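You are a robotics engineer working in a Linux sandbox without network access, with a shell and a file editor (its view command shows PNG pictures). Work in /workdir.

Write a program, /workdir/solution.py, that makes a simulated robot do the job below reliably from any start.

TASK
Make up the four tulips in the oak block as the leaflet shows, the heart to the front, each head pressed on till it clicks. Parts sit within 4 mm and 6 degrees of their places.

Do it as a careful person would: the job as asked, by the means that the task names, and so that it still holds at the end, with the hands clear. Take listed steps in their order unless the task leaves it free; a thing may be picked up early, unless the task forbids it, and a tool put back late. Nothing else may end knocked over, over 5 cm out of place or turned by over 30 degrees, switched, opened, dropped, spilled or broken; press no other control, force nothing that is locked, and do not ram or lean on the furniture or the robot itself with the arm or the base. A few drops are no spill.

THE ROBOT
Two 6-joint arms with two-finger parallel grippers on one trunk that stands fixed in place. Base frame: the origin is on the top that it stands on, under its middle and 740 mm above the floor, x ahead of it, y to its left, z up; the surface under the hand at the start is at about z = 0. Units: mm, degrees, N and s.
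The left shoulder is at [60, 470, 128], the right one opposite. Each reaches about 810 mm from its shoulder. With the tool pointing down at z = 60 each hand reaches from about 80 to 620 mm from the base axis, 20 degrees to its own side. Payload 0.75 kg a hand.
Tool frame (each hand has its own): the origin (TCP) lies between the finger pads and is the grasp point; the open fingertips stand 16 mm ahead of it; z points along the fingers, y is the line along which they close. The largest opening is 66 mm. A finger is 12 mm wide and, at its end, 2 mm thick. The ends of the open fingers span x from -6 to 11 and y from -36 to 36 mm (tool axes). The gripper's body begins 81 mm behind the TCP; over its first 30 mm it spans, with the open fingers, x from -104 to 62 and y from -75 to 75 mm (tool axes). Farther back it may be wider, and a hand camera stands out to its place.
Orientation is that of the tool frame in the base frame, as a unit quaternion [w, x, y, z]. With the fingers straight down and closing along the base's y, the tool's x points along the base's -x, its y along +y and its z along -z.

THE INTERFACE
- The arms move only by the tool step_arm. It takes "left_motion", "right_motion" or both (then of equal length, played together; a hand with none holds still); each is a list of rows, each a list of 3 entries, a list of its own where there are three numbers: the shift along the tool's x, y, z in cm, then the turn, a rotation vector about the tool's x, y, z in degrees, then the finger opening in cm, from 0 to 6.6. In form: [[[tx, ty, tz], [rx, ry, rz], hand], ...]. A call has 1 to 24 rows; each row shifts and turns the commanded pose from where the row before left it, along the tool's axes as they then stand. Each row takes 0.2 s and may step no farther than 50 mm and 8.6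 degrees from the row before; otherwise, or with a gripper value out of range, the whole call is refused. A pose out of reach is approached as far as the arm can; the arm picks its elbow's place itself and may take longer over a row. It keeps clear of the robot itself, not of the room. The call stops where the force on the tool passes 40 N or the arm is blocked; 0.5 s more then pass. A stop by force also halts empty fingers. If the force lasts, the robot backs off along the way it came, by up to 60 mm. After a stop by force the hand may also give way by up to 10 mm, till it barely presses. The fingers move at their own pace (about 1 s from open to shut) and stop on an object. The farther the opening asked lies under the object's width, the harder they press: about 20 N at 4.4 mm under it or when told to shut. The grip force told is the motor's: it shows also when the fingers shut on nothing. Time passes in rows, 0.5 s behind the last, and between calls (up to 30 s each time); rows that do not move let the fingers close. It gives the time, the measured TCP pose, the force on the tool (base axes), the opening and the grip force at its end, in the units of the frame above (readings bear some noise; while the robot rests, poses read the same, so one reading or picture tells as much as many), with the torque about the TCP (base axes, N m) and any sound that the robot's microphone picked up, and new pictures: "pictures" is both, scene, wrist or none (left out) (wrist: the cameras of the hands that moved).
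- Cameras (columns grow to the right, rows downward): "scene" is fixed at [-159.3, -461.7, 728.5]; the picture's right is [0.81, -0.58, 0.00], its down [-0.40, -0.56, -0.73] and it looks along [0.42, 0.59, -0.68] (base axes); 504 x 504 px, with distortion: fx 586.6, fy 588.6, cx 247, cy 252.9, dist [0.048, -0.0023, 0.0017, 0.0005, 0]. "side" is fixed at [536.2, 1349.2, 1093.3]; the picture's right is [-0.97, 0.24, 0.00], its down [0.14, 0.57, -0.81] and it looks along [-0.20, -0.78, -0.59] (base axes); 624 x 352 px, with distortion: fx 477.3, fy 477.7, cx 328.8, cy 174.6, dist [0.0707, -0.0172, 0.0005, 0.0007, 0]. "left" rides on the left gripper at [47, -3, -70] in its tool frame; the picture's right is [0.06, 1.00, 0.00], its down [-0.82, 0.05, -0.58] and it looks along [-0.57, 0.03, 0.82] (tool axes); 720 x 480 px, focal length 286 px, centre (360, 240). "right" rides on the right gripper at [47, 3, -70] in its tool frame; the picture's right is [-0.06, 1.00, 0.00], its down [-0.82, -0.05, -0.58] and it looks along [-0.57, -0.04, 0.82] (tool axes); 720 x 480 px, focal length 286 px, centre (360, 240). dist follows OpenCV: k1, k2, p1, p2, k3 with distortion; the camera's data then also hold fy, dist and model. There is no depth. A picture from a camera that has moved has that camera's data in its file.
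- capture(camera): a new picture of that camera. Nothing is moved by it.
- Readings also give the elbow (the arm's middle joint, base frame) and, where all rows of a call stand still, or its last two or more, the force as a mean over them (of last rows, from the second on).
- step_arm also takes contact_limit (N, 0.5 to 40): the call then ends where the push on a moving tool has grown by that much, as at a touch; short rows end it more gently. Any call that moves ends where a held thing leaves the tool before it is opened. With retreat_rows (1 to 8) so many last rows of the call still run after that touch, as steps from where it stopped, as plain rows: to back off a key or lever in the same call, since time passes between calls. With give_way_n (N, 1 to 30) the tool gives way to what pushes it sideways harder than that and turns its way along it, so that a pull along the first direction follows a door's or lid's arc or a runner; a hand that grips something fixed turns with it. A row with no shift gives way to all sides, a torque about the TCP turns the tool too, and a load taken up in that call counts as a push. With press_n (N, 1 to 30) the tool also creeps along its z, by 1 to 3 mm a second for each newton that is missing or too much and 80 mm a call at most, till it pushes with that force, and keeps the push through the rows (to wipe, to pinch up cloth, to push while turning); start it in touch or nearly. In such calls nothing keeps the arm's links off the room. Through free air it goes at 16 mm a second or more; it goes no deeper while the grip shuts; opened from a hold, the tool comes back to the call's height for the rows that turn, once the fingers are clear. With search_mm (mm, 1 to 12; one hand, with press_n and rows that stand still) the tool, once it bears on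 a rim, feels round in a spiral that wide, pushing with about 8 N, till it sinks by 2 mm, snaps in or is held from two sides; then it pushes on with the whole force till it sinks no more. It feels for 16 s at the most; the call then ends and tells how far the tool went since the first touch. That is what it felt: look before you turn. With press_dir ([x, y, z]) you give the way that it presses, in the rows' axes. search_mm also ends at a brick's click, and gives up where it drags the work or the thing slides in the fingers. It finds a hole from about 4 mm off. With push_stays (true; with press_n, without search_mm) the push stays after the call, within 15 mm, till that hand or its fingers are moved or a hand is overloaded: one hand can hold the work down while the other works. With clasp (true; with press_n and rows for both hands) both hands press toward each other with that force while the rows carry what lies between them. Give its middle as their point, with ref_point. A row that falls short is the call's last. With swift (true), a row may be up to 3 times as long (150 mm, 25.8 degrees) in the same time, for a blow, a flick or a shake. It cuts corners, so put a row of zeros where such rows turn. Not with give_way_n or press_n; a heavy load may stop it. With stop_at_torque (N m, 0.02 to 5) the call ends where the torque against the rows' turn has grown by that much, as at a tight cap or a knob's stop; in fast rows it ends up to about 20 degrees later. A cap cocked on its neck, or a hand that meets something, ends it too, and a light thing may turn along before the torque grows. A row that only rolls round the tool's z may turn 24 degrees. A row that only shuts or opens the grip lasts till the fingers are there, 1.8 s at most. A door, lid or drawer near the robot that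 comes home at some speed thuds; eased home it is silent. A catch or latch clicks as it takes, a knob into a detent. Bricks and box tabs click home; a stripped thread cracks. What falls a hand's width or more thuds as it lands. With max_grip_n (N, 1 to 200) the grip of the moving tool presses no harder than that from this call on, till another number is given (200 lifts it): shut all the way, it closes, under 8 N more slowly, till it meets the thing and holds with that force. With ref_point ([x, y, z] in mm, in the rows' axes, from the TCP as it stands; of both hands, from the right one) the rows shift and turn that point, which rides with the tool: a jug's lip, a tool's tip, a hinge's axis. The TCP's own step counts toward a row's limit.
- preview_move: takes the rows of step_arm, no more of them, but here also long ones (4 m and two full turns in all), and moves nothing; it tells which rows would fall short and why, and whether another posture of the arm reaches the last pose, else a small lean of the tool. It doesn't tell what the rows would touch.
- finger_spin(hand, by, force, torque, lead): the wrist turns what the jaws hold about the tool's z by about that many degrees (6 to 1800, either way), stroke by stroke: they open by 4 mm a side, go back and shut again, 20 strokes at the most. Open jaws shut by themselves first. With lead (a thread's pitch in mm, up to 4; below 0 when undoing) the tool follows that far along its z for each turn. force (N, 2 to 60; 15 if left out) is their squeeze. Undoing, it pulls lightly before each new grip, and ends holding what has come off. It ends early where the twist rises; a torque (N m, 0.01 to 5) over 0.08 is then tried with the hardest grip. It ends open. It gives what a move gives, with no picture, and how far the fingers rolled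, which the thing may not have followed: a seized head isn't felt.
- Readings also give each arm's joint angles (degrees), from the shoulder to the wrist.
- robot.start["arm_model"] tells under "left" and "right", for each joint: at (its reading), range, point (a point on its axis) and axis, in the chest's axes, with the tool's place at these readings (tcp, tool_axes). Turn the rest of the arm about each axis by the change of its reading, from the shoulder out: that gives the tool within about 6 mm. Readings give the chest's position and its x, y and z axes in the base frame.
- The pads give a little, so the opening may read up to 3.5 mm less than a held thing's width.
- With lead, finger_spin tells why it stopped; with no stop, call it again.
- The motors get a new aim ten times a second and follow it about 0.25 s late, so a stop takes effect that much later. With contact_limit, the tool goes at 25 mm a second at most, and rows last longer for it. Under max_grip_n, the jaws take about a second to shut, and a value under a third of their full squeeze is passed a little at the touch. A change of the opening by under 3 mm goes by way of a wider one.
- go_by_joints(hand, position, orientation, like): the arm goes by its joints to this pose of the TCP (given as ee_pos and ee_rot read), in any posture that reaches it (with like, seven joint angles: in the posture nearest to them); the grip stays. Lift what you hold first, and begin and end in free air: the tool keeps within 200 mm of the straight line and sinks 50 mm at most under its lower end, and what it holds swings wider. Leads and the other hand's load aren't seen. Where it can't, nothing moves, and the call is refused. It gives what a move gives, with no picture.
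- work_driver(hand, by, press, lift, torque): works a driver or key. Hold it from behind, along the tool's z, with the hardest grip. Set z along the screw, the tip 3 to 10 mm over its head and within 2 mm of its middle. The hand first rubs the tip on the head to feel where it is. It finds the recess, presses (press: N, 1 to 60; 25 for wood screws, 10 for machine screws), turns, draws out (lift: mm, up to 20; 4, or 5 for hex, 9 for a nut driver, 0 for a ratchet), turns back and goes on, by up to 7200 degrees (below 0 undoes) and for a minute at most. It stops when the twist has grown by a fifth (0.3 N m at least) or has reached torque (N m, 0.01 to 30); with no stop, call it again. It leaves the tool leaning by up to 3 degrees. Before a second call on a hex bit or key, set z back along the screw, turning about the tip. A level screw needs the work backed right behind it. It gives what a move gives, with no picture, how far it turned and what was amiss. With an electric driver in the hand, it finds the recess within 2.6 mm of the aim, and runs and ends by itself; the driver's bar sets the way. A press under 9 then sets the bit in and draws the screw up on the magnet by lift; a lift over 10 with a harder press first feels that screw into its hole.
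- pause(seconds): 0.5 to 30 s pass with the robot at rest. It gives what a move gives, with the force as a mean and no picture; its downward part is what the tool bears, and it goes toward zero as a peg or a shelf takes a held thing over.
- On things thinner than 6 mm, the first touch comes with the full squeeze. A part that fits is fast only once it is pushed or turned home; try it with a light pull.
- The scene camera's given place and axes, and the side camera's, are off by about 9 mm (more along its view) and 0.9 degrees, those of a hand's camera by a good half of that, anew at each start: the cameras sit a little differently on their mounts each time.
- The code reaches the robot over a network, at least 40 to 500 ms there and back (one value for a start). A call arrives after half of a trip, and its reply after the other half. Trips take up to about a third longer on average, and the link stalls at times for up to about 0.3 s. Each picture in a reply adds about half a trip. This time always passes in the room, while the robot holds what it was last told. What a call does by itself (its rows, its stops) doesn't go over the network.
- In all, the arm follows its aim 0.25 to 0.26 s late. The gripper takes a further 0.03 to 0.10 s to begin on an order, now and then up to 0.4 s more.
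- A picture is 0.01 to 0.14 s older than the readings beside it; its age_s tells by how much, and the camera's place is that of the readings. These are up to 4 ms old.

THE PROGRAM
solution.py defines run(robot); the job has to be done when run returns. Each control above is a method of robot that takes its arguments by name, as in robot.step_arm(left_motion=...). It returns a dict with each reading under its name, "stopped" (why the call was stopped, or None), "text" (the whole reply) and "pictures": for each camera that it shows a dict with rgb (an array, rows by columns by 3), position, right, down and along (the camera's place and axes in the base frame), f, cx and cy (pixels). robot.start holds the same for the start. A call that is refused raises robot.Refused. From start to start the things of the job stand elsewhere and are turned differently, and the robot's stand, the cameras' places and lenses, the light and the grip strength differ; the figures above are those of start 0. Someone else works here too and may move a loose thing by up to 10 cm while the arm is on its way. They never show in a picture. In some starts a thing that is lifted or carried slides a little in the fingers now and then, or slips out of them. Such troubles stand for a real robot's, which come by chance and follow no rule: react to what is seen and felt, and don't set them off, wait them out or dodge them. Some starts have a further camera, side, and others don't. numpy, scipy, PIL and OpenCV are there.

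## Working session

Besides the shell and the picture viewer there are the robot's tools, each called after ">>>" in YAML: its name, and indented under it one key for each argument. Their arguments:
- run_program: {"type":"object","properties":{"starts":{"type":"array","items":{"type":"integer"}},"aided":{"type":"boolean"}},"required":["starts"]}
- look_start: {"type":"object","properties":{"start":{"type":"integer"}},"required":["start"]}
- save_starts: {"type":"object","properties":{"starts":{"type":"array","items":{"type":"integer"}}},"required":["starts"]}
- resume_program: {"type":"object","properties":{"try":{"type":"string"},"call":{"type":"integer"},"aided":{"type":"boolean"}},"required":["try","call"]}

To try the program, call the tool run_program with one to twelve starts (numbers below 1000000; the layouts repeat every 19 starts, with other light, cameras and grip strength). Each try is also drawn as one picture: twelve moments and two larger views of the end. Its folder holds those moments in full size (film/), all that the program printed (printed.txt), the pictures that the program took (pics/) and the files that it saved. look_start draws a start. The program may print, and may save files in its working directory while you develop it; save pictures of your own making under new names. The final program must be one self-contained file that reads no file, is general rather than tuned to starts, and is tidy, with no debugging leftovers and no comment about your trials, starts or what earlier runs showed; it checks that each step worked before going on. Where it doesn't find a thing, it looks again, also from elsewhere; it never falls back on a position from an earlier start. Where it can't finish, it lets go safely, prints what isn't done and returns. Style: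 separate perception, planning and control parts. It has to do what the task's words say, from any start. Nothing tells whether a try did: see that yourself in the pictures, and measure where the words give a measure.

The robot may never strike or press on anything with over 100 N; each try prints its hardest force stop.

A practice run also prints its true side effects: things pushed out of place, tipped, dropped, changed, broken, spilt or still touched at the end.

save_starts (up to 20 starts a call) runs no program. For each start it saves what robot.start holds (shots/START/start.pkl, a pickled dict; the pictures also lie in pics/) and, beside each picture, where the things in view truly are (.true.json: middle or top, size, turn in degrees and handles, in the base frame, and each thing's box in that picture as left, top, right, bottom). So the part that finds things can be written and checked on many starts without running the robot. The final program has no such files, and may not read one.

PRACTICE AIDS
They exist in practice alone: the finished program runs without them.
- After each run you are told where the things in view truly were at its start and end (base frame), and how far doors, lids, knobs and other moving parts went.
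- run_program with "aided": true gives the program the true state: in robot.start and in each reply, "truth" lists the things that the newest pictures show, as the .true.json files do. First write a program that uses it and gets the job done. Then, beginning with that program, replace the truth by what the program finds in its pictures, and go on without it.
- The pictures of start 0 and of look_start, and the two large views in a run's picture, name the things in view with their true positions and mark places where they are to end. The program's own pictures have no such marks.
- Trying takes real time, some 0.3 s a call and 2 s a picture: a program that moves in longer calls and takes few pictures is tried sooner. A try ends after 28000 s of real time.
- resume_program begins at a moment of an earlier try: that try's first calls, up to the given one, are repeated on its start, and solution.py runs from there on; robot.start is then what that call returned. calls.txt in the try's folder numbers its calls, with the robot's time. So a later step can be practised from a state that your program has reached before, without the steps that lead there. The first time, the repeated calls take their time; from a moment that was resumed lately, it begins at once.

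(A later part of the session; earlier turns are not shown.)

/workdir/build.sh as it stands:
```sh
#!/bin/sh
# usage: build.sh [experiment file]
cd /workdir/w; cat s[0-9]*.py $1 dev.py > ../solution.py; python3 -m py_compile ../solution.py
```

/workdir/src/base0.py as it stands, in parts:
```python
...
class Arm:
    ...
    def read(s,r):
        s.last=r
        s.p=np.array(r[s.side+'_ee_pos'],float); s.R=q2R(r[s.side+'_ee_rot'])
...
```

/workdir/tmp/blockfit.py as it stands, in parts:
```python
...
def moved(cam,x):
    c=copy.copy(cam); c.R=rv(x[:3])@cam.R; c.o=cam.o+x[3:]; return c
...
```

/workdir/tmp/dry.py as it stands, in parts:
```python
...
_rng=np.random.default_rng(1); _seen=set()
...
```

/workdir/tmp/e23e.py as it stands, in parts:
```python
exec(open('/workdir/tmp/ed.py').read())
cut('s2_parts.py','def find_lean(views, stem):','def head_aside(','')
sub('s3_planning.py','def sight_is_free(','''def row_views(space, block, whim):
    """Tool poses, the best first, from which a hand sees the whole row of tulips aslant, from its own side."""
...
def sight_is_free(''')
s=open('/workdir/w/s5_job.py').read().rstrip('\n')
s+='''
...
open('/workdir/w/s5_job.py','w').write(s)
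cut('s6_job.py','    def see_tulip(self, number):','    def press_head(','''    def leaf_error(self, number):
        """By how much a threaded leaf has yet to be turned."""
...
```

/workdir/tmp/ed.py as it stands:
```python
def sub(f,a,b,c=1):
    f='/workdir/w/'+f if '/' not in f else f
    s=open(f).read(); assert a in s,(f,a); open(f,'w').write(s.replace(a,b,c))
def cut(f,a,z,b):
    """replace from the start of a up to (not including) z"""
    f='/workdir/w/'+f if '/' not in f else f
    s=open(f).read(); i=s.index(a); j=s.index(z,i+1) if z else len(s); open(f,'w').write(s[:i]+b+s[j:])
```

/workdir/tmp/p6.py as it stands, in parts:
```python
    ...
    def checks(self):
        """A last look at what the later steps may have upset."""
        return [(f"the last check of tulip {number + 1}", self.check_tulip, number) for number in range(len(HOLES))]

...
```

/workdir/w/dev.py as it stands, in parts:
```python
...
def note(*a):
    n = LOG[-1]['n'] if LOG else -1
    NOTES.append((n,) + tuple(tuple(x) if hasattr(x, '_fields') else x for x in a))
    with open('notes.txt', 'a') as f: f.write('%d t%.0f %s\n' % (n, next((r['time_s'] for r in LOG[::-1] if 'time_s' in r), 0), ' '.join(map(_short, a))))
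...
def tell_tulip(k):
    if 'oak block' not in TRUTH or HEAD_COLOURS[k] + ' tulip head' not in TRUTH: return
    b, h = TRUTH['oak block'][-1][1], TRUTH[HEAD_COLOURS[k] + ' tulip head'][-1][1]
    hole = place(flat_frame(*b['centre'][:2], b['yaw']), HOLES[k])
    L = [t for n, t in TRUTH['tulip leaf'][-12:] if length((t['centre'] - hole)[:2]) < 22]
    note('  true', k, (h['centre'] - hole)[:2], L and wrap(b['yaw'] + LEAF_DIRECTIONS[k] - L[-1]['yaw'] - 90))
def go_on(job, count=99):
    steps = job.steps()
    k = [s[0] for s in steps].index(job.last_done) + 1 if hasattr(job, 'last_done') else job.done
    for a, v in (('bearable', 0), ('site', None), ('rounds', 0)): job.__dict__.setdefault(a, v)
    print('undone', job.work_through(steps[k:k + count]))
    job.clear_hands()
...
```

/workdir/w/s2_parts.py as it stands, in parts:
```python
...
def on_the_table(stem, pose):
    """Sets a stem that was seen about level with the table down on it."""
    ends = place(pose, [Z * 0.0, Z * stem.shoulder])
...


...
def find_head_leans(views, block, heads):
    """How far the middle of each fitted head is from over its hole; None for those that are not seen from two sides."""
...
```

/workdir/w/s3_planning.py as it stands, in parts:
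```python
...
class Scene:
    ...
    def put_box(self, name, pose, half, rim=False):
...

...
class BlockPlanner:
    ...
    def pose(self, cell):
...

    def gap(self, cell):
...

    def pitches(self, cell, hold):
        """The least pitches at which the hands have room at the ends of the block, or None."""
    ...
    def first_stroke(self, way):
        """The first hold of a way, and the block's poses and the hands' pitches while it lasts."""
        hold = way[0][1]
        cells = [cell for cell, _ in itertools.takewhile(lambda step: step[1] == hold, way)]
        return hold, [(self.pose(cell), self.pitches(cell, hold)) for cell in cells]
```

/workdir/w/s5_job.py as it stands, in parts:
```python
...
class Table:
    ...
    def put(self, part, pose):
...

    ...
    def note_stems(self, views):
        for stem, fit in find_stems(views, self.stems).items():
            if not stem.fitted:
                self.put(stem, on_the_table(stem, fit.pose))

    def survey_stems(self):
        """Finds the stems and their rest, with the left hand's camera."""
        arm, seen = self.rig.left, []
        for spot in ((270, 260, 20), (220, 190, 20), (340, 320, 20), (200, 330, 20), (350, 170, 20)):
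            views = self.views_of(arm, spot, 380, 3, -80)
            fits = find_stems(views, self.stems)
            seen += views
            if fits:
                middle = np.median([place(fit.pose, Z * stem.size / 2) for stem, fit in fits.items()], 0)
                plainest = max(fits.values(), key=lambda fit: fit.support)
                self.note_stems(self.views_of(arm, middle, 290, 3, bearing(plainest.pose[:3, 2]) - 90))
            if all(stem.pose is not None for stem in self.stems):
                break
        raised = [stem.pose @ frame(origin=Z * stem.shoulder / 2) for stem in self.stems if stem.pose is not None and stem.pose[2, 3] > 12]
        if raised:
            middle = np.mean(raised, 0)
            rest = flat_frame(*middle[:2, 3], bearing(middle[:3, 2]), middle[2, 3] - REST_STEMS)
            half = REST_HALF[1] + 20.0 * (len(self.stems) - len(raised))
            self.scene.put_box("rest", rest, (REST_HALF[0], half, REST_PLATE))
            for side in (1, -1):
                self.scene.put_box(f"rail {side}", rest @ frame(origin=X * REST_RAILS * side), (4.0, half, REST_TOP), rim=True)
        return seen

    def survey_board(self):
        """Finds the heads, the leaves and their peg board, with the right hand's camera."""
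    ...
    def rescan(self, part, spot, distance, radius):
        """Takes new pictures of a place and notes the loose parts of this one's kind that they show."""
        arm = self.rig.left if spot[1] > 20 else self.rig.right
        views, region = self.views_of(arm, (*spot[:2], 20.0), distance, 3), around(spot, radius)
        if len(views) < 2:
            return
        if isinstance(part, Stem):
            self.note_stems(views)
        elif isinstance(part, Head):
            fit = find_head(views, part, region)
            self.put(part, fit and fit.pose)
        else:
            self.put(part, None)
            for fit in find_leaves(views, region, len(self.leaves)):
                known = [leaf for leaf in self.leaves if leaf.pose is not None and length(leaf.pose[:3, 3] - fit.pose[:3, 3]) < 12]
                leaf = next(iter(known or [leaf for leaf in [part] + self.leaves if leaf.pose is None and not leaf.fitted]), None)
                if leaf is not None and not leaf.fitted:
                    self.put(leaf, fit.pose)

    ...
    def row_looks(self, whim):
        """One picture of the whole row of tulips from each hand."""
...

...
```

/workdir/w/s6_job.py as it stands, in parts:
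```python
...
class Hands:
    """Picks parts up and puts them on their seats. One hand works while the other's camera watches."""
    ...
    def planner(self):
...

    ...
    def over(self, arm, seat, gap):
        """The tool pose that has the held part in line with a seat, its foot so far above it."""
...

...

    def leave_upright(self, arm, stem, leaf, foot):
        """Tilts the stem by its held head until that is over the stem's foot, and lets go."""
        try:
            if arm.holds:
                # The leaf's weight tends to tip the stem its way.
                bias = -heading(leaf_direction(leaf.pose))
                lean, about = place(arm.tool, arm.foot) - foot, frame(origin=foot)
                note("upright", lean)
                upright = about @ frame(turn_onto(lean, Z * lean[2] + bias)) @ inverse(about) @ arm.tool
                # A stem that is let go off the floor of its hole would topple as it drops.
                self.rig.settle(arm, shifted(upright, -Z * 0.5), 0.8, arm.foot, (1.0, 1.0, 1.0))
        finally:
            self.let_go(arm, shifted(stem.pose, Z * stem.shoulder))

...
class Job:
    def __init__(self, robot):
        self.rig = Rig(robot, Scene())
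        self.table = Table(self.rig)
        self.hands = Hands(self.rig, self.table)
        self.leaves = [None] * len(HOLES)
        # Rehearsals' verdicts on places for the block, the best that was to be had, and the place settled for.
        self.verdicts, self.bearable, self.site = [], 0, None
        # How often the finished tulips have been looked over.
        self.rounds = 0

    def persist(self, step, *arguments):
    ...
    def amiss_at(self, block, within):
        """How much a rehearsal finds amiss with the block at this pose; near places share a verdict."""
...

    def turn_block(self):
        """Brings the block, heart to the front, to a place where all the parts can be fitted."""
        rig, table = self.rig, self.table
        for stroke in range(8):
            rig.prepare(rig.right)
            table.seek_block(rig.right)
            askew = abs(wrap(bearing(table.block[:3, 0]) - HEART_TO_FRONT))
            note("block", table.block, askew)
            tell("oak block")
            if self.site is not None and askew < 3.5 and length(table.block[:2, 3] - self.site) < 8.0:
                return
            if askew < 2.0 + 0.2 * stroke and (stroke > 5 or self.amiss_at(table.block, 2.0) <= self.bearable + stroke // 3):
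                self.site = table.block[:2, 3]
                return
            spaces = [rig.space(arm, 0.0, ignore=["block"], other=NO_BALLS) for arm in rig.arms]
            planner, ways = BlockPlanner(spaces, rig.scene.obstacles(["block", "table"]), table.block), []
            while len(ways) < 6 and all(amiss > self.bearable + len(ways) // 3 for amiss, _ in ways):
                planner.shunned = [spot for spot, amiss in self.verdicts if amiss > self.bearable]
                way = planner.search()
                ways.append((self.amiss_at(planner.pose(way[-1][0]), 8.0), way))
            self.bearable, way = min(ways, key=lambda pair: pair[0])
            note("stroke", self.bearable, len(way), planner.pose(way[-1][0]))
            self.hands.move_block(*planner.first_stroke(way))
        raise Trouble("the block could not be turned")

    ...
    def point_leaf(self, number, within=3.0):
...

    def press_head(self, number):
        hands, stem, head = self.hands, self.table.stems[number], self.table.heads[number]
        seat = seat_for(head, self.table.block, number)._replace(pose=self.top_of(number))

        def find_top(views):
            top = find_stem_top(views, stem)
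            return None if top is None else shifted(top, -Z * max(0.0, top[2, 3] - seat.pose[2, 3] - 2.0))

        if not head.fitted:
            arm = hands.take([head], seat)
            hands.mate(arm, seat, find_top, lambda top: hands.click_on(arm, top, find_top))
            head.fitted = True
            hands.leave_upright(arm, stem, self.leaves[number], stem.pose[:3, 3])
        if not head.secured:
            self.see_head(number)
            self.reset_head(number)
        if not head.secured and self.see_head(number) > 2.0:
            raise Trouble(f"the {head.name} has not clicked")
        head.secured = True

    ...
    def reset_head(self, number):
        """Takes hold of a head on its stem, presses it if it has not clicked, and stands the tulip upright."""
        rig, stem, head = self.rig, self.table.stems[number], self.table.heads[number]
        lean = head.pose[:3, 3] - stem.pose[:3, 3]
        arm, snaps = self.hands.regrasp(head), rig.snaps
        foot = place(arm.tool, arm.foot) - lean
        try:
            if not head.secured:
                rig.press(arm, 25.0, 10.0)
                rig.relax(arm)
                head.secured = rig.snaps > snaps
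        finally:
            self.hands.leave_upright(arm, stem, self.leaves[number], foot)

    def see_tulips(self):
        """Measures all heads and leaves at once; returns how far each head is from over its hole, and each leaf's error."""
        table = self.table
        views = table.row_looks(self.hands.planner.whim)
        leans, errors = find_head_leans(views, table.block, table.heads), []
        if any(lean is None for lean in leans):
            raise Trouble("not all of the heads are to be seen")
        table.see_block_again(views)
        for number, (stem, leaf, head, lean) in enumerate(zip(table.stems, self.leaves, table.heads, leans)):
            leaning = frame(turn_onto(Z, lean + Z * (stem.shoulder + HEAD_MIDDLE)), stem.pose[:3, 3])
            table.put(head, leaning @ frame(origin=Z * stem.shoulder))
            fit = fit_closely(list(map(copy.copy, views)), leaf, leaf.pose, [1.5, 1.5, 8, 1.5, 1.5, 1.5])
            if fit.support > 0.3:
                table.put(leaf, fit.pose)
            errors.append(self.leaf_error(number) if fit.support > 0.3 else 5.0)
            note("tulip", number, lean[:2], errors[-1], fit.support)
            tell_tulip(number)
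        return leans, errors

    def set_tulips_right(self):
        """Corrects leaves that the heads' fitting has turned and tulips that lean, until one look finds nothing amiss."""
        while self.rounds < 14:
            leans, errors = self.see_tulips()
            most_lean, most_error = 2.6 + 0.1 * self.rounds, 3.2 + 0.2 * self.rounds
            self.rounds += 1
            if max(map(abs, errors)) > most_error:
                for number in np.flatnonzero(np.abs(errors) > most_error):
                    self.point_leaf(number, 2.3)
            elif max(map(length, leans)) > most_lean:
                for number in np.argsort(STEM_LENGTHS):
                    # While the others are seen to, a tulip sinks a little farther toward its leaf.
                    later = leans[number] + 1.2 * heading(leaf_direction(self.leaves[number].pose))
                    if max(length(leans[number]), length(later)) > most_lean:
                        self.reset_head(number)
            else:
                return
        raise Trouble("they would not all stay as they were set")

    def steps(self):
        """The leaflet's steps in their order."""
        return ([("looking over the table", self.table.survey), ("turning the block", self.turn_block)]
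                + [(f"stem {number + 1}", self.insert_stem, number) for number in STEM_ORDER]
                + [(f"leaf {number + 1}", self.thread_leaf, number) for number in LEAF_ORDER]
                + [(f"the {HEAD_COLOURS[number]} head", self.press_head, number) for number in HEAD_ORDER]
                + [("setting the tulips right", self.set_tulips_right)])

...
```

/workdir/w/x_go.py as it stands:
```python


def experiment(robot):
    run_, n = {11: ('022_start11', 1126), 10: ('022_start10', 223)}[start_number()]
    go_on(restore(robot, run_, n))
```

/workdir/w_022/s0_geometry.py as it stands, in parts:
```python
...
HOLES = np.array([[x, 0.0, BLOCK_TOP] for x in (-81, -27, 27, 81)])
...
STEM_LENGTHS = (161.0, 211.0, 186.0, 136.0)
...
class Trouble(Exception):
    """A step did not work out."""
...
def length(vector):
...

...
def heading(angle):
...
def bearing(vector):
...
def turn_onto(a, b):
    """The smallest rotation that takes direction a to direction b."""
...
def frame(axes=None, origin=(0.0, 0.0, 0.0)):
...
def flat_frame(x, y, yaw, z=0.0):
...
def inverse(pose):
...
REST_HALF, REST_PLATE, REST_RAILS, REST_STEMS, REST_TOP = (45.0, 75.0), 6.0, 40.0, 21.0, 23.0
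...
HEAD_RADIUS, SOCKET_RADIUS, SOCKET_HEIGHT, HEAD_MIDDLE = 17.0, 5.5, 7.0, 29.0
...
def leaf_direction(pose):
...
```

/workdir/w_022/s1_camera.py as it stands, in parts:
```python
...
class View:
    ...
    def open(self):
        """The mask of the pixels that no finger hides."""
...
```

```bash
cd /workdir/tmp && cat mv2.py | head -30; python3 mv2.py 022_start8 2>&1 | head -30; grep -n "REST" ../w/s0_geometry.py; grep -E "stroke|squeezed|lag|block |SETBACK" ../runs/022_start8/notes.txt | cut -c1-170 | head -70
```

```text
from lib import *
# first and later positions of parts; flags changes that happen while no hand holds it
for d in sys.argv[1:]:
    R=Run(d); last={}; print('==',d)
    drops=[n for n in R.notes if n[1]=='gripped']
    for r in R.log:
        tools=[np.array(r[s+'_ee_pos']) for s in('left','right') if s+'_ee_pos' in r]
        for t in r.get('truth') or []:
            nm=t['name']
            if nm=='tulip leaf': continue
            c=np.array(t['centre'])
            if nm in last and length(c-last[nm][1])>4 and min(length(c-x) for x in tools)>0 and last[nm][4]==0:
                g=[n[0] for n in drops if n[0]<=r['n']]
                held=[s for s in('left','right') if r[s+'_gripper_width']<40 and length(np.array(r[s+'_ee_pos'])-c)<130]
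                if not held: print(' ',nm,last[nm][0],last[nm][1],last[nm][2],last[nm][3],'->',r['n'],c,t['yaw'],'tilt',t['tilt'],'hand d',round(min(length(c-x) for x in tools)))
                last[nm]=(r['n'],c,t['yaw'],t['tilt'],1); continue
            last[nm]=(r['n'],c,t['yaw'],t['tilt'],last.get(nm,[0]*5)[4])
== 022_start8
  folded pink t-shirt 28 [ 315. -520.   30.] -89.0 0 -> 28 [ 323. -517.   10.] -91.0 tilt 0 hand d 305
  frosted drawer 68 [276. 665.  17.] -90.0 0 -> 69 [146. 665.  17.] -90.0 tilt 0 hand d 407
  longest stem 132 [265. 164.  21.] -102.0 90 -> 133 [264. 169.  21.] -99.0 tilt 90 hand d 140
  long stem 132 [273. 203.  21.] -102.0 90 -> 133 [270. 209.  21.] -99.0 tilt 90 hand d 162
  stem rest 132 [258. 146.  12.] -102.0 0 -> 133 [258. 151.  12.] -99.0 tilt 0 hand d 137
181:REST_HALF, REST_PLATE, REST_RAILS, REST_STEMS, REST_TOP = (45.0, 75.0), 6.0, 40.0, 21.0, 23.0
86 t289 block T[268.  -43.6   0. ] z[0. 0. 1.] x[0.98 0.22 0.  ] 102.59
86 t289 truth 86 oak block [273.00, -43.00, 22.00] yaw 13.00 tilt 0 [0.00, 44.00]
86 t289 stroke 0 19 T[376.    4.4   0. ] z[0. 0. 1.] x[ 0. -1.  0.]
104 t370 squeezed T[ 0.9 -1.9  0. ] z[0. 0. 1.] x[-1.   -0.01  0.  ] [-11.7   0.8   3.3] [16.8  7.4 -7.2] [153.18 -72.67  43.35] [385.45 -17.85  40.86]
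105 t372 lag [ 7.54 -0.01 -0.27] [0. 0. 0.] [-14.4  -5.2   8. ] [10.4  5.9 -2. ]
106 t374 lag [ 3.99 -1.24 -0.92] [ 4.53 -0.01 -0.16] [-12.   -7.7   5.4] [ -8.  -13.9  -2.5]
107 t376 lag [ 2.62 -0.8  -2.95] [ 6.92 -0.75 -0.71] [-10.7 -19.4   1.2] [ 1.9 -2.2  5. ]
108 t377 lag [ 2.49 -1.56 -2.41] [ 8.49 -1.23 -2.48] [ -9.9 -24.6   5.7] [5.7 6.2 1.6]
109 t379 lag [ 1.28 -2.63 -0.92] [ 9.99 -2.17 -3.93] [-15.5   1.6  -1.7] [14.6 15.6  5.3]
110 t381 lag [ 0.38  1.28 -0.08] [10.75 -3.75 -4.48] [-11.8 -20.6   4. ] [ -7.5 -12.    3. ]
111 t383 lag [-1.32  1.48 -0.  ] [10.98 -2.98 -4.53] [-12.4 -12.7   1.8] [10.6  5.4 11.4]
112 t384 lag [ 1.4  -0.97  0.48] [10.19 -2.09 -4.53] [-21.8  18.2   4.7] [ -8.  -14.2   1.5]
113 t386 lag [-0.94 -1.32 -0.64] [11.03 -2.67 -4.24] [-21.7  16.9   4.8] [21.6 14.7  3.6]
114 t388 lag [-2.12 -0.06 -0.37] [10.47 -3.47 -4.62] [-21.8  16.    4.6] [ -3.7 -10.1  -0.3]
115 t390 lag [-1.1  -0.38 -0.36] [ 9.2  -3.5  -4.84] [-24.6  22.5   4.3] [19.6 10.2  5. ]
116 t392 lag [-3.45  3.95 -1.  ] [ 8.54 -3.73 -5.06] [ -7.2 -13.8   3.6] [  0.7 -11.2   0.9]
117 t393 lag [-3.53  3.42 -0.64] [ 6.47 -1.36 -5.66] [-9.9 -5.3  6.7] [13.1 -1.8  0.2]
118 t395 lag [-4.9   1.43  0.83] [ 4.35  0.69 -6.04] [-5.2 -8.2  4.5] [19.7  2.   3.4]
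119 t397 lag [-5.51  0.3   1.54] [ 1.41  1.55 -5.54] [ -1.2 -10.7   4.5] [22.1  3.4  5.2]
120 t398 lag [ 6.51 -3.58  0.  ] [-1.89  1.73 -4.62] [-22.5  24.2   4.7] [18.2  5.8  2.9]
121 t400 lag [ 4.67 -2.04  0.56] [ 2.02 -0.42 -4.62] [-22.   24.3   2.7] [ 4.7 -6.7  3.8]
122 t402 lag [ 1.71 -0.71  0.77] [ 4.82 -1.64 -4.28] [-16.1  13.2   4.2] [ -6.6 -15.2   0.4]
123 t403 lag [-3.46  1.87 -1.37] [ 5.85 -2.07 -3.82] [-8.6  1.4  2.7] [21.3  3.   3.5]
124 t405 lag [-3.23  2.09 -1.03] [ 3.77 -0.94 -4.64] [-10.7   3.4   2.6] [13.2 -4.6  3.4]
125 t407 lag [-2.57  3.63  0.63] [ 1.84  0.31 -5.26] [-10.4   8.7   5.9] [20.6 -2.2  4.1]
126 t409 lag [-2.84  4.57 -0.26] [ 0.29  2.49 -4.88] [-1.3 -3.3 -1.6] [18.4 -4.9  7.2]
127 t410 lag [-3.53  2.26  1.09] [-1.41  5.23 -5.04] [ 2.1 -8.3  1.7] [  9.1 -11.8   4.1]
128 t412 lag [-2.44 -0.12  1.26] [-3.53  6.59 -4.39] [  5.1 -10.7   2.9] [  0.6 -18.1   1.3]
129 t414 lag [ 2.05 -2.24 -1.84] [-4.99  6.52 -3.63] [-16.2  21.2   3. ] [16.2 -6.5  3.1]
130 t415 lag [ 1.66 -2.03 -1.55] [-3.76  5.17 -4.74] [-16.8  21.1   1.6] [18.1 -4.   9.1]
131 t417 lag [ 0.13 -1.97 -0.53] [-2.77  3.96 -5.67] [-15.9  20.3   0.5] [18.9 -2.7  8.4]
132 t419 lag [-2.22  3.13 -0.13] [-2.69  2.78 -5.98] [-4.7  6.8  1.3] [18.  -6.8  6.7]
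133 t420 lag [-2.74  5.14 -1.24] [-4.02  4.65 -6.06] [-12.1  16.2   4.2] [ 16.  -11.2   7.6]
134 t422 lag [-2.59  4.99 -1.05] [-5.67  7.74 -6.8 ] [1.3 0.5 7.9] [  8.8 -21.4   8.5]
135 t424 lag [-1.27  0.8   0.59] [-7.22 10.73 -7.  ] [ 6.9 -2.9  9.7] [ -0.7 -26.1   4.2]
136 t426 lag [ 0.23 -0.73  1.72] [-7.99 11.21 -6.64] [10.  -6.7  5.1] [ -3.2 -30.4   9. ]
137 t427 lag [ 0.39 -1.48  1.52] [-7.85 10.77 -5.62] [1.8 5.1 2.4] [ -2.1 -22.5   4.8]
138 t429 lag [ 0.75 -1.    0.51] [-7.61  9.88 -4.7 ] [10.1 -6.2  3.5] [ -4.2 -27.5  12.3]
146 t452 block T[363.6   2.9   0. ] z[0. 0. 1.] x[ 0.08 -1.    0.  ] 4.32
146 t452 truth 146 oak block [368.00, 4.00, 22.00] yaw -86.00 tilt 0 [0.00, 44.00]
146 t452 stroke 0 2 T[375.6   2.9   0. ] z[0. 0. 1.] x[ 0. -1.  0.]
158 t489 squeezed T[0.4 0.6 0. ] z[0. 0. 1.] x[-1.  0.  0.] [ 1.5  8.9 13.6] [ -2.9 -16.2   2. ] [357.7  120.52  43.21] [ 376.17 -115.01   42.75]
159 t491 lag [ 2.29 -0.4  -0.81] [0. 0. 0.] [-14.7  25.2   4.4] [-12.1 -23.5   0.9]
160 t492 lag [ 1.1  -0.38 -0.28] [ 1.38 -0.24 -0.49] [-10.7  21.8  -2.4] [ -7.1 -20.4  -3. ]
168 t515 block T[374.8   3.4   0. ] z[0. 0. 1.] x[ 0.01 -1.    0.  ] 0.30
168 t515 truth 168 oak block [379.00, 4.00, 22.00] yaw -90.00 tilt 0 [0.00, 44.00]
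172 t531 SETBACK insert_stem [0] the 161 mm stem is no longer where it was
175 t542 block T[374.7   2.9   0. ] z[0. 0. 1.] x[ 0.01 -1.    0.  ] 0.31
175 t542 truth 175 oak block [379.00, 4.00, 22.00] yaw -90.00 tilt 0 [0.00, 44.00]
229 t719 SETBACK insert_stem [0] the 161 mm stem is not in its place
233 t732 block T[374.1   3.    0. ] z[0. 0. 1.] x[ 0.01 -1.    0.  ] 0.31
233 t732 truth 233 oak block [379.00, 4.00, 22.00] yaw -90.00 tilt 0 [0.00, 44.00]
336 t1015 SETBACK insert_stem [2] the 186 mm stem is no longer where it was
361 t1085 SETBACK insert_stem [2] the fingers missed the 186 mm stem
420 t1243 SETBACK insert_stem [2] the 186 mm stem stood too high
432 t1276 SETBACK insert_stem [3] the fingers missed the 136 mm stem
456 t1346 SETBACK insert_stem [3] the fingers missed the 136 mm stem
481 t1418 SETBACK insert_stem [3] the fingers missed the 136 mm stem
505 t1490 SETBACK insert_stem [3] the fingers missed the 136 mm stem
536 t1590 SETBACK insert_stem [3] the 136 mm stem has turned in the fingers
1117 t3177 truth 1117 oak block [379.00, 4.00, 22.00] yaw -90.00 tilt 0 [0.00, 44.00]
1140 t3254 truth 1140 oak block [379.00, 4.00, 22.00] yaw -90.00 tilt 0 [0.00, 44.00]
1148 t3280 truth 1148 oak block [379.00, 4.00, 22.00] yaw -90.00 tilt 0 [0.00, 44.00]
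1168 t3332 truth 1168 oak block [379.00, 4.00, 22.00] yaw -90.00 tilt 0 [0.00, 44.00]
1175 t3352 truth 1175 oak block [379.00, 4.00, 22.00] yaw -90.00 tilt 0 [0.00, 44.00]
1194 t3406 truth 1194 oak block [379.00, 4.00, 22.00] yaw -90.00 tilt 0 [0.00, 44.00]
1218 t3468 truth 1218 oak block [379.00, 4.00, 22.00] yaw -90.00 tilt 0 [0.00, 44.00]
1238 t3522 truth 1238 oak block [379.00, 4.00, 22.00] yaw -90.00 tilt 0 [0.00, 44.00]
1250 t3574 truth 1250 oak block [379.00, 4.00, 22.00] yaw -90.00 tilt 0 [0.00, 44.00]
1273 t3644 truth 1273 oak block [379.00, 4.00, 22.00] yaw -90.00 tilt 0 [0.00, 44.00]
```

```bash
cd /workdir && cp -r w w_025 && cat > tmp/e26.py <<'EOF'
exec(open('/workdir/tmp/ed.py').read())
# --- rest follows its stems
sub('s5_job.py', '''            if not stem.fitted:
                self.put(stem, on_the_table(stem, fit.pose))
''', '''            if not stem.fitted:
                self.put(stem, on_the_table(stem, fit.pose))

    def note_rest(self):
        """The rest lies under the middles of the stems that it bears; it is noted anew if they show that it has moved."""
        raised = [stem.pose @ frame(origin=Z * stem.shoulder / 2) for stem in self.stems
                  if not stem.fitted and stem.pose is not None and stem.pose[2, 3] > 12 and abs(stem.pose[2, 2]) < 0.1]
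        if not raised:
            return
        if "rest" in self.scene.boxes:
            rest, half = self.scene.boxes["rest"]
            on_rest = np.array([inverse(rest) @ middle for middle in raised])
            if (np.median(np.abs(on_rest[:, :2, 3]), 0) < (4.0, half[1] - 8.0)).all() and np.median(np.abs(on_rest[:, 1, 2])) < 0.07:
                return
        middle = np.mean(raised, 0)
        rest = flat_frame(*middle[:2, 3], bearing(middle[:3, 2]), middle[2, 3] - REST_STEMS)
        half = REST_HALF[1] + 20.0 * (len(self.stems) - len(raised))
        self.scene.put_box("rest", rest, (REST_HALF[0], half, REST_PLATE))
        for side in (1, -1):
            self.scene.put_box(f"rail {side}", rest @ frame(origin=X * REST_RAILS * side), (4.0, half, REST_TOP), rim=True)
''')
cut('s5_job.py', '''        raised = [stem.pose @ frame(origin=Z * stem.shoulder / 2) for stem in self.stems if stem.pose is not None and stem.pose[2, 3] > 12]''', '''        return seen

    def survey_board''', '''        self.note_rest()
''')
sub('s5_job.py', '''            self.note_stems(views)
        elif''', '''            self.note_stems(views)
            self.note_rest()
        elif''')
# --- strokes end before tight places
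sub('s3_planning.py', '''        """The first hold of a way, and the block's poses and the hands' pitches while it lasts."""
        hold = way[0][1]
        cells = [cell for cell, _ in itertools.takewhile(lambda step: step[1] == hold, way)]
        return hold, [(self.pose(cell), self.pitches(cell, hold)) for cell in cells]''',
'''        """The first hold of a way, and the block's poses and the hands' pitches while it lasts.

        The block creeps between the fingers, so a long stroke ends before it comes close to anything.
        """
        hold, cells = way[0][1], []
        for cell, next_hold in way:
            if next_hold != hold or len(cells) > 8 and self.gap(cell) < 0.8 * len(cells):
                break
            cells.append(cell)
        return hold, [(self.pose(cell), self.pitches(cell, hold)) for cell in cells]''')
sub('s6_job.py', 'for stroke in range(8):', 'for stroke in range(10):')
sub('s6_job.py', 'askew < 2.0 + 0.2 * stroke and (stroke > 5 or self.amiss_at(table.block, 2.0) <= self.bearable + stroke // 3)',
 'askew < 2.0 + 0.15 * stroke and (stroke > 7 or self.amiss_at(table.block, 2.0) <= self.bearable + stroke // 4)')
# --- final stage
sub('s6_job.py', '''    def leave_upright(self, arm, stem, leaf, foot):
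        """Tilts the stem by its held head until that is over the stem's foot, and lets go."""
        try:
            if arm.holds:
                # The leaf's weight tends to tip the stem its way.
                bias = -heading(leaf_direction(leaf.pose))
                lean,''', '''    def leave_upright(self, arm, stem, foot, bias):
        """Tilts the stem by its held head until that is over the stem's foot, but for a bias, and lets go."""
        try:
            if arm.holds:
                lean,''')
sub('s6_job.py', "hands.leave_upright(arm, stem, self.leaves[number], stem.pose[:3, 3])", "hands.leave_upright(arm, stem, stem.pose[:3, 3], self.bias(number))")
sub('s6_job.py', "self.hands.leave_upright(arm, stem, self.leaves[number], foot)", "self.hands.leave_upright(arm, stem, foot, self.bias(number))")
sub('s6_job.py', '''        # How often the finished tulips have been looked over.
        self.rounds = 0
''', '''        # How often the finished tulips have been looked over, and the leaves not looked at since their heads were held.
        self.rounds, self.unchecked = 0, set(range(len(HOLES)))
        # How often each tulip has been stood upright anew, and what has been learnt from where it went then.
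        self.resets, self.trims = [0] * len(HOLES), np.zeros((len(HOLES), 3))
''')
sub('s6_job.py', '''    def press_head(self, number):''', '''    def bias(self, number):
        """Where to let go of a head, from over its hole: the leaf's weight tends to tip the stem its way."""
        return self.trims[number] - 1.2 * heading(leaf_direction(self.leaves[number].pose))

    def press_head(self, number):''')
cut('s6_job.py', '    def see_tulips(self):', '    def steps(self):', '''    def see_tulips(self):
        """Measures all heads at once; returns how far each is from over its hole."""
        table = self.table
        leans = find_head_leans(table.row_looks(self.hands.planner.whim), table.block, table.heads)
        if any(lean is None for lean in leans):
            raise Trouble("not all of the heads are to be seen")
        for number, (stem, head, lean) in enumerate(zip(table.stems, table.heads, leans)):
            leaning = frame(turn_onto(Z, lean + Z * (stem.shoulder + HEAD_MIDDLE)), stem.pose[:3, 3])
            table.put(head, leaning @ frame(origin=Z * stem.shoulder))
            note("tulip", number, lean[:2], self.trims[number, :2])
            tell_tulip(number)
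        return leans

    def set_tulips_right(self):
        """Corrects leaves that the work on the heads has turned and tulips that lean, until a look finds none that leans."""
        while self.rounds < 9:
            for number in sorted(self.unchecked):
                self.point_leaf(number, 3.0 + 0.1 * self.rounds)
                self.unchecked.remove(number)
            leans, most = self.see_tulips(), 2.6 + 0.1 * self.rounds
            if max(map(length, leans)) < most:
                return
            self.rounds += 1
            for number in np.argsort(STEM_LENGTHS):
                # While the others are seen to, a tulip sinks a little farther toward its leaf.
                later = leans[number] + 1.0 * heading(leaf_direction(self.leaves[number].pose))
                if max(length(leans[number]), length(later)) > most:
                    if self.resets[number]:
                        trim = self.trims[number] - 0.3 * leans[number]
                        self.trims[number] = trim * min(1.0, 2.5 / length(trim))
                    self.resets[number] += 1
                    self.unchecked.add(number)
                    self.reset_head(number)
        raise Trouble("they would not all stay as they were set")

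''')
sub('dev.py', "('rounds', 0))", "('rounds', 0), ('unchecked', set(range(4))), ('resets', [0] * 4), ('trims', np.zeros((4, 3))))")
EOF
python3 tmp/e26.py && ./build.sh x_go.py && grep -n "note_rest" -B3 -A3 w/s5_job.py | sed -n 1,60p; cat tmp/ed.py
```

```text
76-            if not stem.fitted:
77-                self.put(stem, on_the_table(stem, fit.pose))
78-
79:    def note_rest(self):
80-        """The rest lies under the middles of the stems that it bears; it is noted anew if they show that it has moved."""
81-        raised = [stem.pose @ frame(origin=Z * stem.shoulder / 2) for stem in self.stems
82-                  if not stem.fitted and stem.pose is not None and stem.pose[2, 3] > 12 and abs(stem.pose[2, 2]) < 0.1]
--
107-                self.note_stems(self.views_of(arm, middle, 290, 3, bearing(plainest.pose[:3, 2]) - 90))
108-            if all(stem.pose is not None for stem in self.stems):
109-                break
110:        self.note_rest()
111-        return seen
112-
113-    def survey_board(self):
--
160-            return
161-        if isinstance(part, Stem):
162-            self.note_stems(views)
163:            self.note_rest()
164-        elif isinstance(part, Head):
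165-            fit = find_head(views, part, region)
166-            self.put(part, fit and fit.pose)
def sub(f,a,b,c=1):
    f='/workdir/w/'+f if '/' not in f else f
    s=open(f).read(); assert a in s,(f,a); open(f,'w').write(s.replace(a,b,c))
def cut(f,a,z,b):
    """replace from the start of a up to (not including) z"""
    f='/workdir/w/'+f if '/' not in f else f
    s=open(f).read(); i=s.index(a); j=s.index(z,i+1) if z else len(s); open(f,'w').write(s[:i]+b+s[j:])
```

```bash
cd /workdir && python3 - <<'EOF'
exec(open('/workdir/tmp/ed.py').read())
sub('s5_job.py', 'stem.pose is not None and stem.pose[2, 3] > 12 and abs(stem.pose[2, 2]) < 0.1]', 'stem.pose is not None and 12 < stem.pose[2, 3] < 32 and abs(stem.pose[2, 2]) < 0.1]')
EOF
./build.sh && (python3 -m pyflakes solution.py || true); grep -n "def experiment" solution.py; cat tmp/dry.py; grep -n "def on_the_table" -A16 w/s2_parts.py
```

```text
# kinematic dry run of the whole job with the true layouts
exec(open('/workdir/tmp/lib.py').read())
LAY=pickle.load(open('/workdir/tmp/lay3.pkl','rb'))
LAY[14].append(dict(name='leaflet',centre=[580,110,133],yaw=-90))
LAY[16]+= [dict(name='leaflet',centre=[580,110,133],yaw=-90),dict(name='peg board',centre=[263,-238,13],yaw=-99),dict(name='stem rest',centre=[287,229,12],yaw=-53)]
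import traceback
class Fake: pass
V=int(os.environ.get('V',0)); STAT={}
def note(*a):
    if V>1 or (V and a[0] in('grasp','way','watch','swing','stroke','block')) or a[0]=='SETBACK': print('   ',*[x if not isinstance(x,np.ndarray) or x.shape!=(4,4) else x[:3,3] for x in a])
def tell(*a): pass
tell_leaf=checkpoint=tell
def true_job(st):
    f=Fake(); f.start=pickle.load(open(f'/workdir/shots/{st}/start.pkl','rb')); job=Job(f); T=job.table; T.scene.drop('unseen')
    by=lambda n:[t for t in LAY[st] if t['name']==n]
    b=by('oak block')[0]; T.put_block(flat_frame(*b['centre'][:2],b['yaw']))
    for s,nm in zip(T.stems,('short','longest','long','shortest')):
        for t in by(nm+' stem'): T.put(s,frame(turn_onto(Z,heading(t['yaw']+90)),t['centre'])@frame(origin=-Z*s.size/2))
    for t in by('stem rest'):
        rest=flat_frame(*t['centre'][:2],t['yaw']+90); T.scene.put_box('rest',rest,(45,75,6))
        for side in(1,-1): T.scene.put_box(f"rail {side}", rest @ frame(origin=X * REST_RAILS * side), (4.0, 75, REST_TOP), rim=True)
    for t in by('peg board'):
        board=flat_frame(*t['centre'][:2],t['yaw']+90); T.scene.put_box('board',board,(*BOARD_HALF,BOARD_TOP),rim=True)
        T.scene.balls["pegs"] = balls(place(board, np.vstack([PEGS + Z * z for z in (2, 6, 10, PEG_TOP - BOARD_TOP - 2)])), 2.8)
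        T.scene.put_box("beyond the board", frame(origin=(300, board[1, 3] - 460, 0)), (500, 300, 45))
    for h in T.heads:
        for t in by(h.colour+' tulip head'): T.put(h,frame(origin=(*t['centre'][:2],10)))
    for k,(l,t) in enumerate(zip(T.leaves,by('tulip leaf'))):
        if t['tilt']<20: T.put(l,flat_frame(*t['centre'][:2],t['yaw']+90,10)@frame(origin=-X*11.5))
        else: T.put(l,flat_frame(*t['centre'][:2],t['yaw']+90,t['centre'][2]+1)@frame(turn(Y*t['tilt'])@turn(Z*(30 if k%2 else -30)))@frame(origin=(-11.5,0,-41)))
    for t in by('leaflet')[:1]:
        lf=flat_frame(*t['centre'][:2],t['yaw']+90)@frame(origin=-X*96.5)
        T.scene.put_box("leaflet", lf @ frame(turn(Y * LEAFLET_LEAN)) @ frame(origin=(70, 0, LEAFLET_HEIGHT / 2)), (73, LEAFLET_HALF + 5, LEAFLET_HEIGHT / 2 + 5), rim=True)
        T.scene.put_box("leaflet's foot", lf @ frame(origin=X * (LEAFLET_DEPTH + 60) / 2), (LEAFLET_DEPTH / 2 - 25, LEAFLET_HALF + 5, 100))
    return job
def stat(k,v): STAT.setdefault(k,[]).append(v)
def _follow(s,arm,path,learn=0): arm.read=np.array(path[-1]); arm.aim=arm.read.copy(); stat('rows',len(path)+8)
def _carry(s,poses,forces):
    for arm in s.arms: arm.read=[s.joints_for(arm,p) for p in poses[arm]][-1]
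def _grip(s,arm,opening,force=200.):
    arm.opening=opening; arm.width=opening if opening or arm.part is None else arm.part.width; return arm.width
Rig.follow=_follow; Rig.carry=_carry; Rig.grip=_grip; Rig.look=lambda s,*a:[]; Rig.send=lambda s,*a,**k:None
Rig.nudge=lambda s,arm,pose,*a,**k:s.follow(arm,[s.joints_for(arm,pose)])
def _press(s,arm,most,deepest=0): s.snaps+=1; return True
Rig.press=_press
find_again=lambda v,part:Fit(part.pose,[],1.0)
Table.seek_block=lambda s,arm:None; Table.survey=lambda s:None
Hands.see_held=lambda *a,**k:True
find_hole=lambda views,guess:guess
find_stem_top=lambda views,stem:stem.pose@frame(origin=Z*stem.size)
_cl=Table.close_looks
def _close(s,target,pitches,count,ignore):
    L=list(_cl(s,target,pitches,count,ignore)); stat('views '+type(ignore[0]).__name__,len(L)); return L
Table.close_looks=_close
stem_excess=lambda v,s:0.0; holes_agree=lambda *a:True; find_shoulder=lambda v,stem:stem.pose@frame(origin=Z*stem.shoulder); STEM_NAMES=[0]*4; find_lean=lambda v,stem:stem.pose@frame(turn(Y*(0 if stem.name in _seen else 2 if _seen.add(stem.name) is None else 0)))
refit_block=lambda views,guess:Fit(guess,[],1.0)
fit_part=lambda views,part,pose,*a:Fit(pose,[],1.0)
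_rng=np.random.default_rng(1); _seen=set()
def _thr(views,hole,highest):
    leaf=min((l for l in JOB.table.leaves if l.fitted),key=lambda l:length(l.pose[:3,3]-hole[:3,3]))
    if leaf.name in _seen: return Fit(leaf.pose,[],1.0)
    _seen.add(leaf.name); return Fit(leaf.pose@flat_frame(0,0,_rng.uniform(-90,90)),[],1.0)
find_threaded_leaf=_thr
_bring=Hands.bring
def _b(s,arm,seat):
    way,w=_bring(s,arm,seat); w=list(itertools.islice(w,3)); stat('watch',len(w)); stat('depth',round(seat.most-way.depth)); stat('arm',arm.side[0]); return way,iter(w)
Hands.bring=_b
def dry(st,block=None,clear=False):
    global JOB; STAT.clear(); _seen.clear(); t0=time.process_time(); JOB=job=true_job(st); res='ok'
    if block is not None: job.table.put_block(flat_frame(*block))
    for name,step,*a in (job.steps()+job.checks())[2 if block is not None else 0:]:
        if V: print(' ',name)
        try: job.persist(step,*a)
        except Trouble as e: res=f'FAILED {name}: {e}'; break
    print(st,res,job.table.block[:2,3].round(),'cpu %.0f'%(time.process_time()-t0),'rows',sum(STAT.pop('rows',[])),' '.join(k.split()[-1]+':'+(',' if k=='depth' else '').join(map(str,v)) for k,v in STAT.items()),flush=True)
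if __name__=='__main__':
    for a in sys.argv[1:]:
        a=[float(x) for x in a.split(',')]; dry(int(a[0]),a[1:] or None)
370:def on_the_table(stem, pose):
371-    """Sets a stem that was seen about level with the table down on it."""
372-    ends = place(pose, [Z * 0.0, Z * stem.shoulder])
373-    if ends[:, 2].max() > STEM_RADIUS + 4.0:
374-        return pose
375-    return frame(turn_onto(pose[:3, 2], pose[:3, 2] * (1, 1, 0)) @ pose[:3, :3], (*ends[0, :2], STEM_RADIUS))
376-
377-
378-def rim_contrast(views, images, corners, poses, band):
379-    """For a polygon at each of these poses, how much higher the images are just inside its rim than outside."""
380-    points, directions = rim_of(corners, 28.0)
381-    inward = np.cross(unit(np.cross(corners[1] - corners[0], corners[2] - corners[1])), directions)
382-    inner, outer = (np.einsum("nij,kj->nki", poses[:, :3, :3], points + inward * side) + poses[:, None, :3, 3]
383-                    for side in (band, -band))
384-    total, count = 0.0, 1.0
385-    for view, image in zip(views, images):
386-        image = np.where(view.open, image, np.nan)
python3.13: No module named pyflakes
```

```bash
cd /workdir/tmp && python3 - <<'EOF'
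s=open('dry.py').read()
s=s.replace("(job.steps()+job.checks())","job.steps()")
s=s.replace("tell_leaf=checkpoint=tell","tell_leaf=checkpoint=tell_tulip=tell")
s=s.replace("_bring=Hands.bring","_cnt=[0]\ndef find_head_leans(views,block,heads):\n    _cnt[0]+=1\n    return [np.r_[_rng.normal(0,3 if _cnt[0]%3 else 0.3,2),0] for h in heads]\n_bring=Hands.bring")
open('dry.py','w').write(s)
EOF
(V=1 timeout 280 python3 dry.py 8 17 2>&1 | grep -E "stroke|SETBACK|FAILED|ok |Error|line " | cut -c1-200) & (V=1 timeout 280 python3 dry.py 18 14 2>&1 | grep -E "stroke|SETBACK|FAILED|ok |Error|line " | cut -c1-200); wait
```

```text
    stroke 0 17 [381.   5.   0.]
    stroke 0 6 [381.   5.   0.]
8 ok [381.   5.] cpu 242 rows 9544 watch:333333333333 depth:17,8,17,0,0,0,0,0,0,0,0,0 arm:llllrrrrrrrr Stem:4444 Leaf:666666666666566656
```

```bash
cd /workdir && pkill -f dry.py; ./build.sh && rm -f STOP
```

```text
(no output)
```

>>> run_program:
  starts: [10,17,18,14]
  aided: true

```text
start 10: the program ran to its end; ended at 1771 s after 535 calls; force stops 0; side effects: none; picture: runs/026_start10/film.png
truly, at the start (base frame, mm): oak block middle [286.0, 116.0, 22.0], turned -124.0 degrees; short stem middle [333.0, 261.0, 21.0], turned -89.0 degrees; tulip leaf middle [315.0, -64.0, 17.0], turned 111.0 degrees; longest stem middle [331.0, 341.0, 21.0], turned -89.0 degrees; tulip leaf middle [345.0, -135.0, 51.0], turned -75.0 degrees; long stem middle [331.0, 381.0, 21.0], turned -89.0 degrees; tulip leaf middle [403.0, -51.0, 13.0], turned -146.0 degrees; shortest stem middle [332.0, 301.0, 21.0], turned -89.0 degrees; tulip leaf middle [408.0, -118.0, 51.0], turned -75.0 degrees; pink tulip head middle [204.0, -172.0, 39.0], turned 105.0 degrees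; white tulip head middle [251.0, -91.0, 39.0], turned 105.0 degrees; yellow tulip head middle [187.0, -108.0, 39.0], turned 105.0 degrees; red tulip head middle [268.0, -154.0, 39.0], turned 105.0 degrees; peg board middle [291.0, -114.0, 13.0], turned -75.0 degrees; stem rest middle [329.0, 321.0, 12.0], turned -89.0 degrees; leaflet middle [553.0, 177.0, 133.0], turned -89.0 degrees
truly, at the end (base frame, mm): oak block middle [312.0, 91.0, 22.0], turned -90.0 degrees; short stem middle [313.0, 173.0, 93.0], turned 149.0 degrees; tulip leaf middle [324.0, 180.0, 84.0], turned -53.0 degrees; longest stem middle [311.0, 118.0, 118.0], turned -80.0 degrees; tulip leaf middle [345.0, -135.0, 51.0], turned -75.0 degrees; long stem middle [312.0, 64.0, 105.0], turned -84.0 degrees; tulip leaf middle [403.0, -51.0, 13.0], turned -146.0 degrees; shortest stem middle [312.0, 10.0, 80.0], turned -93.0 degrees; tulip leaf middle [408.0, -118.0, 51.0], turned -75.0 degrees; pink tulip head middle [204.0, -172.0, 39.0], turned 105.0 degrees; white tulip head middle [251.0, -91.0, 39.0], turned 105.0 degrees; yellow tulip head middle [187.0, -108.0, 39.0], turned 105.0 degrees; red tulip head middle [268.0, -154.0, 39.0], turned 105.0 degrees; folded pink t-shirt middle [265.0, -420.0, 30.0], turned -89.0 degrees; folded pink t-shirt middle [273.0, -417.0, 10.0], turned -91.0 degrees; stem rest middle [329.0, 321.0, 12.0], turned -88.0 degrees
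Gave up on leaf 2, because the leaf 3 is no longer where it was.
Not done: leaf 2, leaf 4, leaf 3, the pink head, the white head, the red head, the yellow head, setting the tulips right.

start 17: the program ran to its end; ended at 3133 s after 1137 calls; force stops 0; side effects: none; picture: runs/026_start17/film.png
truly, at the start (base frame, mm): oak block middle [293.0, 120.0, 22.0], turned 52.0 degrees; short stem middle [349.0, 291.0, 21.0], turned -89.0 degrees; tulip leaf middle [381.0, -92.0, 51.0], turned -81.0 degrees; longest stem middle [348.0, 371.0, 21.0], turned -89.0 degrees; tulip leaf middle [420.0, -157.0, 15.0], turned 173.0 degrees; long stem middle [347.0, 411.0, 21.0], turned -89.0 degrees; tulip leaf middle [447.0, -81.0, 51.0], turned -81.0 degrees; shortest stem middle [348.0, 331.0, 21.0], turned -89.0 degrees; tulip leaf middle [457.0, -146.0, 51.0], turned -81.0 degrees; pink tulip head middle [229.0, -173.0, 39.0], turned 156.0 degrees; white tulip head middle [303.0, -104.0, 39.0], turned 100.0 degrees; yellow tulip head middle [238.0, -115.0, 39.0], turned 100.0 degrees; red tulip head middle [314.0, -169.0, 39.0], turned 100.0 degrees; peg board middle [341.0, -131.0, 13.0], turned -80.0 degrees; stem rest middle [345.0, 352.0, 12.0], turned -89.0 degrees; leaflet middle [620.0, 144.0, 133.0], turned -89.0 degrees
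truly, at the end (base frame, mm): oak block middle [383.0, 74.0, 22.0], turned -90.0 degrees; short stem middle [384.0, 155.0, 93.0], turned -156.0 degrees; tulip leaf middle [395.0, 163.0, 85.0], turned -53.0 degrees; longest stem middle [385.0, 101.0, 118.0], turned -38.0 degrees; tulip leaf middle [396.0, -13.0, 85.0], turned -121.0 degrees; long stem middle [383.0, 47.0, 105.0], turned -98.0 degrees; tulip leaf middle [370.0, 41.0, 85.0], turned 120.0 degrees; shortest stem middle [384.0, -6.0, 80.0], turned -83.0 degrees; tulip leaf middle [373.0, 109.0, 85.0], turned 60.0 degrees; pink tulip head middle [384.0, 155.0, 196.0], turned -127.0 degrees; white tulip head middle [387.0, 101.0, 246.0], turned 67.0 degrees; yellow tulip head middle [383.0, 47.0, 220.0], turned -7.0 degrees; red tulip head middle [385.0, -4.0, 171.0], turned -79.0 degrees; folded pink t-shirt middle [315.0, -420.0, 30.0], turned -89.0 degrees; folded pink t-shirt middle [323.0, -417.0, 10.0], turned -91.0 degrees; stem rest middle [345.0, 350.0, 12.0], turned -88.0 degrees
The four tulips are made up.

start 18: the program ran to its end; ended at 6200 s after 1989 calls; force stops 0; side effects: none; picture: runs/026_start18/film.png
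truly, at the start (base frame, mm): oak block middle [287.0, 112.0, 22.0], turned 173.0 degrees; short stem middle [339.0, 298.0, 21.0], turned -107.0 degrees; tulip leaf middle [297.0, -37.0, 16.0], turned 46.0 degrees; longest stem middle [362.0, 374.0, 21.0], turned -107.0 degrees; tulip leaf middle [295.0, -115.0, 51.0], turned -100.0 degrees; long stem middle [374.0, 412.0, 21.0], turned -107.0 degrees; tulip leaf middle [371.0, -61.0, 51.0], turned -100.0 degrees; shortest stem middle [351.0, 336.0, 21.0], turned -107.0 degrees; tulip leaf middle [364.0, -117.0, 14.0], turned 65.0 degrees; pink tulip head middle [152.0, -88.0, 39.0], turned 80.0 degrees; white tulip head middle [236.0, -19.0, 39.0], turned -9.0 degrees; yellow tulip head middle [163.0, -23.0, 39.0], turned 80.0 degrees; red tulip head middle [217.0, -100.0, 39.0], turned 80.0 degrees; peg board middle [255.0, -73.0, 13.0], turned -100.0 degrees; stem rest middle [354.0, 357.0, 12.0], turned -107.0 degrees; leaflet middle [571.0, 104.0, 133.0], turned -89.0 degrees
truly, at the end (base frame, mm): oak block middle [400.0, 100.0, 22.0], turned -91.0 degrees; short stem middle [402.0, 181.0, 93.0], turned -167.0 degrees; tulip leaf middle [413.0, 189.0, 85.0], turned -55.0 degrees; longest stem middle [400.0, 127.0, 118.0], turned -58.0 degrees; tulip leaf middle [388.0, 68.0, 85.0], turned 118.0 degrees; long stem middle [401.0, 73.0, 105.0], turned -70.0 degrees; tulip leaf middle [410.0, 11.0, 84.0], turned -125.0 degrees; shortest stem middle [399.0, 19.0, 80.0], turned -146.0 degrees; tulip leaf middle [389.0, 134.0, 85.0], turned 58.0 degrees; pink tulip head middle [402.0, 181.0, 195.0], turned 16.0 degrees; white tulip head middle [400.0, 128.0, 245.0], turned -27.0 degrees; yellow tulip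 head middle [403.0, 73.0, 222.0], turned -31.0 degrees; red tulip head middle [400.0, 18.0, 170.0], turned 72.0 degrees; folded pink t-shirt middle [265.0, -420.0, 30.0], turned -89.0 degrees; folded pink t-shirt middle [273.0, -417.0, 10.0], turned -91.0 degrees; stem rest middle [354.0, 356.0, 12.0], turned -107.0 degrees
The four tulips are made up.

start 14: the program ran to its end; ended at 1500 s after 447 calls; force stops 0; side effects: none; picture: runs/026_start14/film.png
truly, at the start (base frame, mm): oak block middle [295.0, 50.0, 22.0], turned 138.0 degrees; short stem middle [292.0, 189.0, 21.0], turned -97.0 degrees; tulip leaf middle [370.0, -138.0, 51.0], turned -75.0 degrees; longest stem middle [302.0, 268.0, 21.0], turned -97.0 degrees; tulip leaf middle [388.0, -201.0, 51.0], turned -75.0 degrees; long stem middle [307.0, 308.0, 21.0], turned -97.0 degrees; tulip leaf middle [434.0, -120.0, 51.0], turned -75.0 degrees; shortest stem middle [297.0, 229.0, 21.0], turned -97.0 degrees; tulip leaf middle [451.0, -184.0, 51.0], turned -75.0 degrees; pink tulip head middle [244.0, -258.0, 39.0], turned 77.0 degrees; white tulip head middle [293.0, -157.0, 39.0], turned 105.0 degrees; yellow tulip head middle [230.0, -175.0, 39.0], turned 105.0 degrees; red tulip head middle [311.0, -221.0, 39.0], turned 105.0 degrees; peg board middle [334.0, -181.0, 13.0], turned -75.0 degrees; stem rest middle [296.0, 250.0, 12.0], turned -97.0 degrees; folded pink t-shirt middle [315.0, -470.0, 30.0], turned -89.0 degrees
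truly, at the end (base frame, mm): oak block middle [308.0, 14.0, 22.0], turned -92.0 degrees; short stem middle [311.0, 95.0, 93.0], turned 152.0 degrees; tulip leaf middle [370.0, -138.0, 51.0], turned -75.0 degrees; longest stem middle [309.0, 41.0, 118.0], turned -89.0 degrees; tulip leaf middle [388.0, -201.0, 51.0], turned -75.0 degrees; long stem middle [307.0, -13.0, 105.0], turned -90.0 degrees; tulip leaf middle [434.0, -120.0, 51.0], turned -75.0 degrees; shortest stem middle [305.0, -67.0, 80.0], turned -95.0 degrees; tulip leaf middle [451.0, -184.0, 51.0], turned -75.0 degrees; pink tulip head middle [244.0, -258.0, 39.0], turned 77.0 degrees; white tulip head middle [293.0, -157.0, 39.0], turned 105.0 degrees; yellow tulip head middle [230.0, -175.0, 39.0], turned 105.0 degrees; red tulip head middle [311.0, -221.0, 39.0], turned 105.0 degrees; folded pink t-shirt middle [315.0, -470.0, 30.0], turned -89.0 degrees; folded pink t-shirt middle [323.0, -467.0, 10.0], turned -91.0 degrees; stem rest middle [296.0, 247.0, 12.0], turned -98.0 degrees
Gave up on leaf 1, because the leaf 4 is no longer where it was.
Not done: leaf 1, leaf 2, leaf 4, leaf 3, the pink head, the white head, the red head, the yellow head, setting the tulips right.
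```

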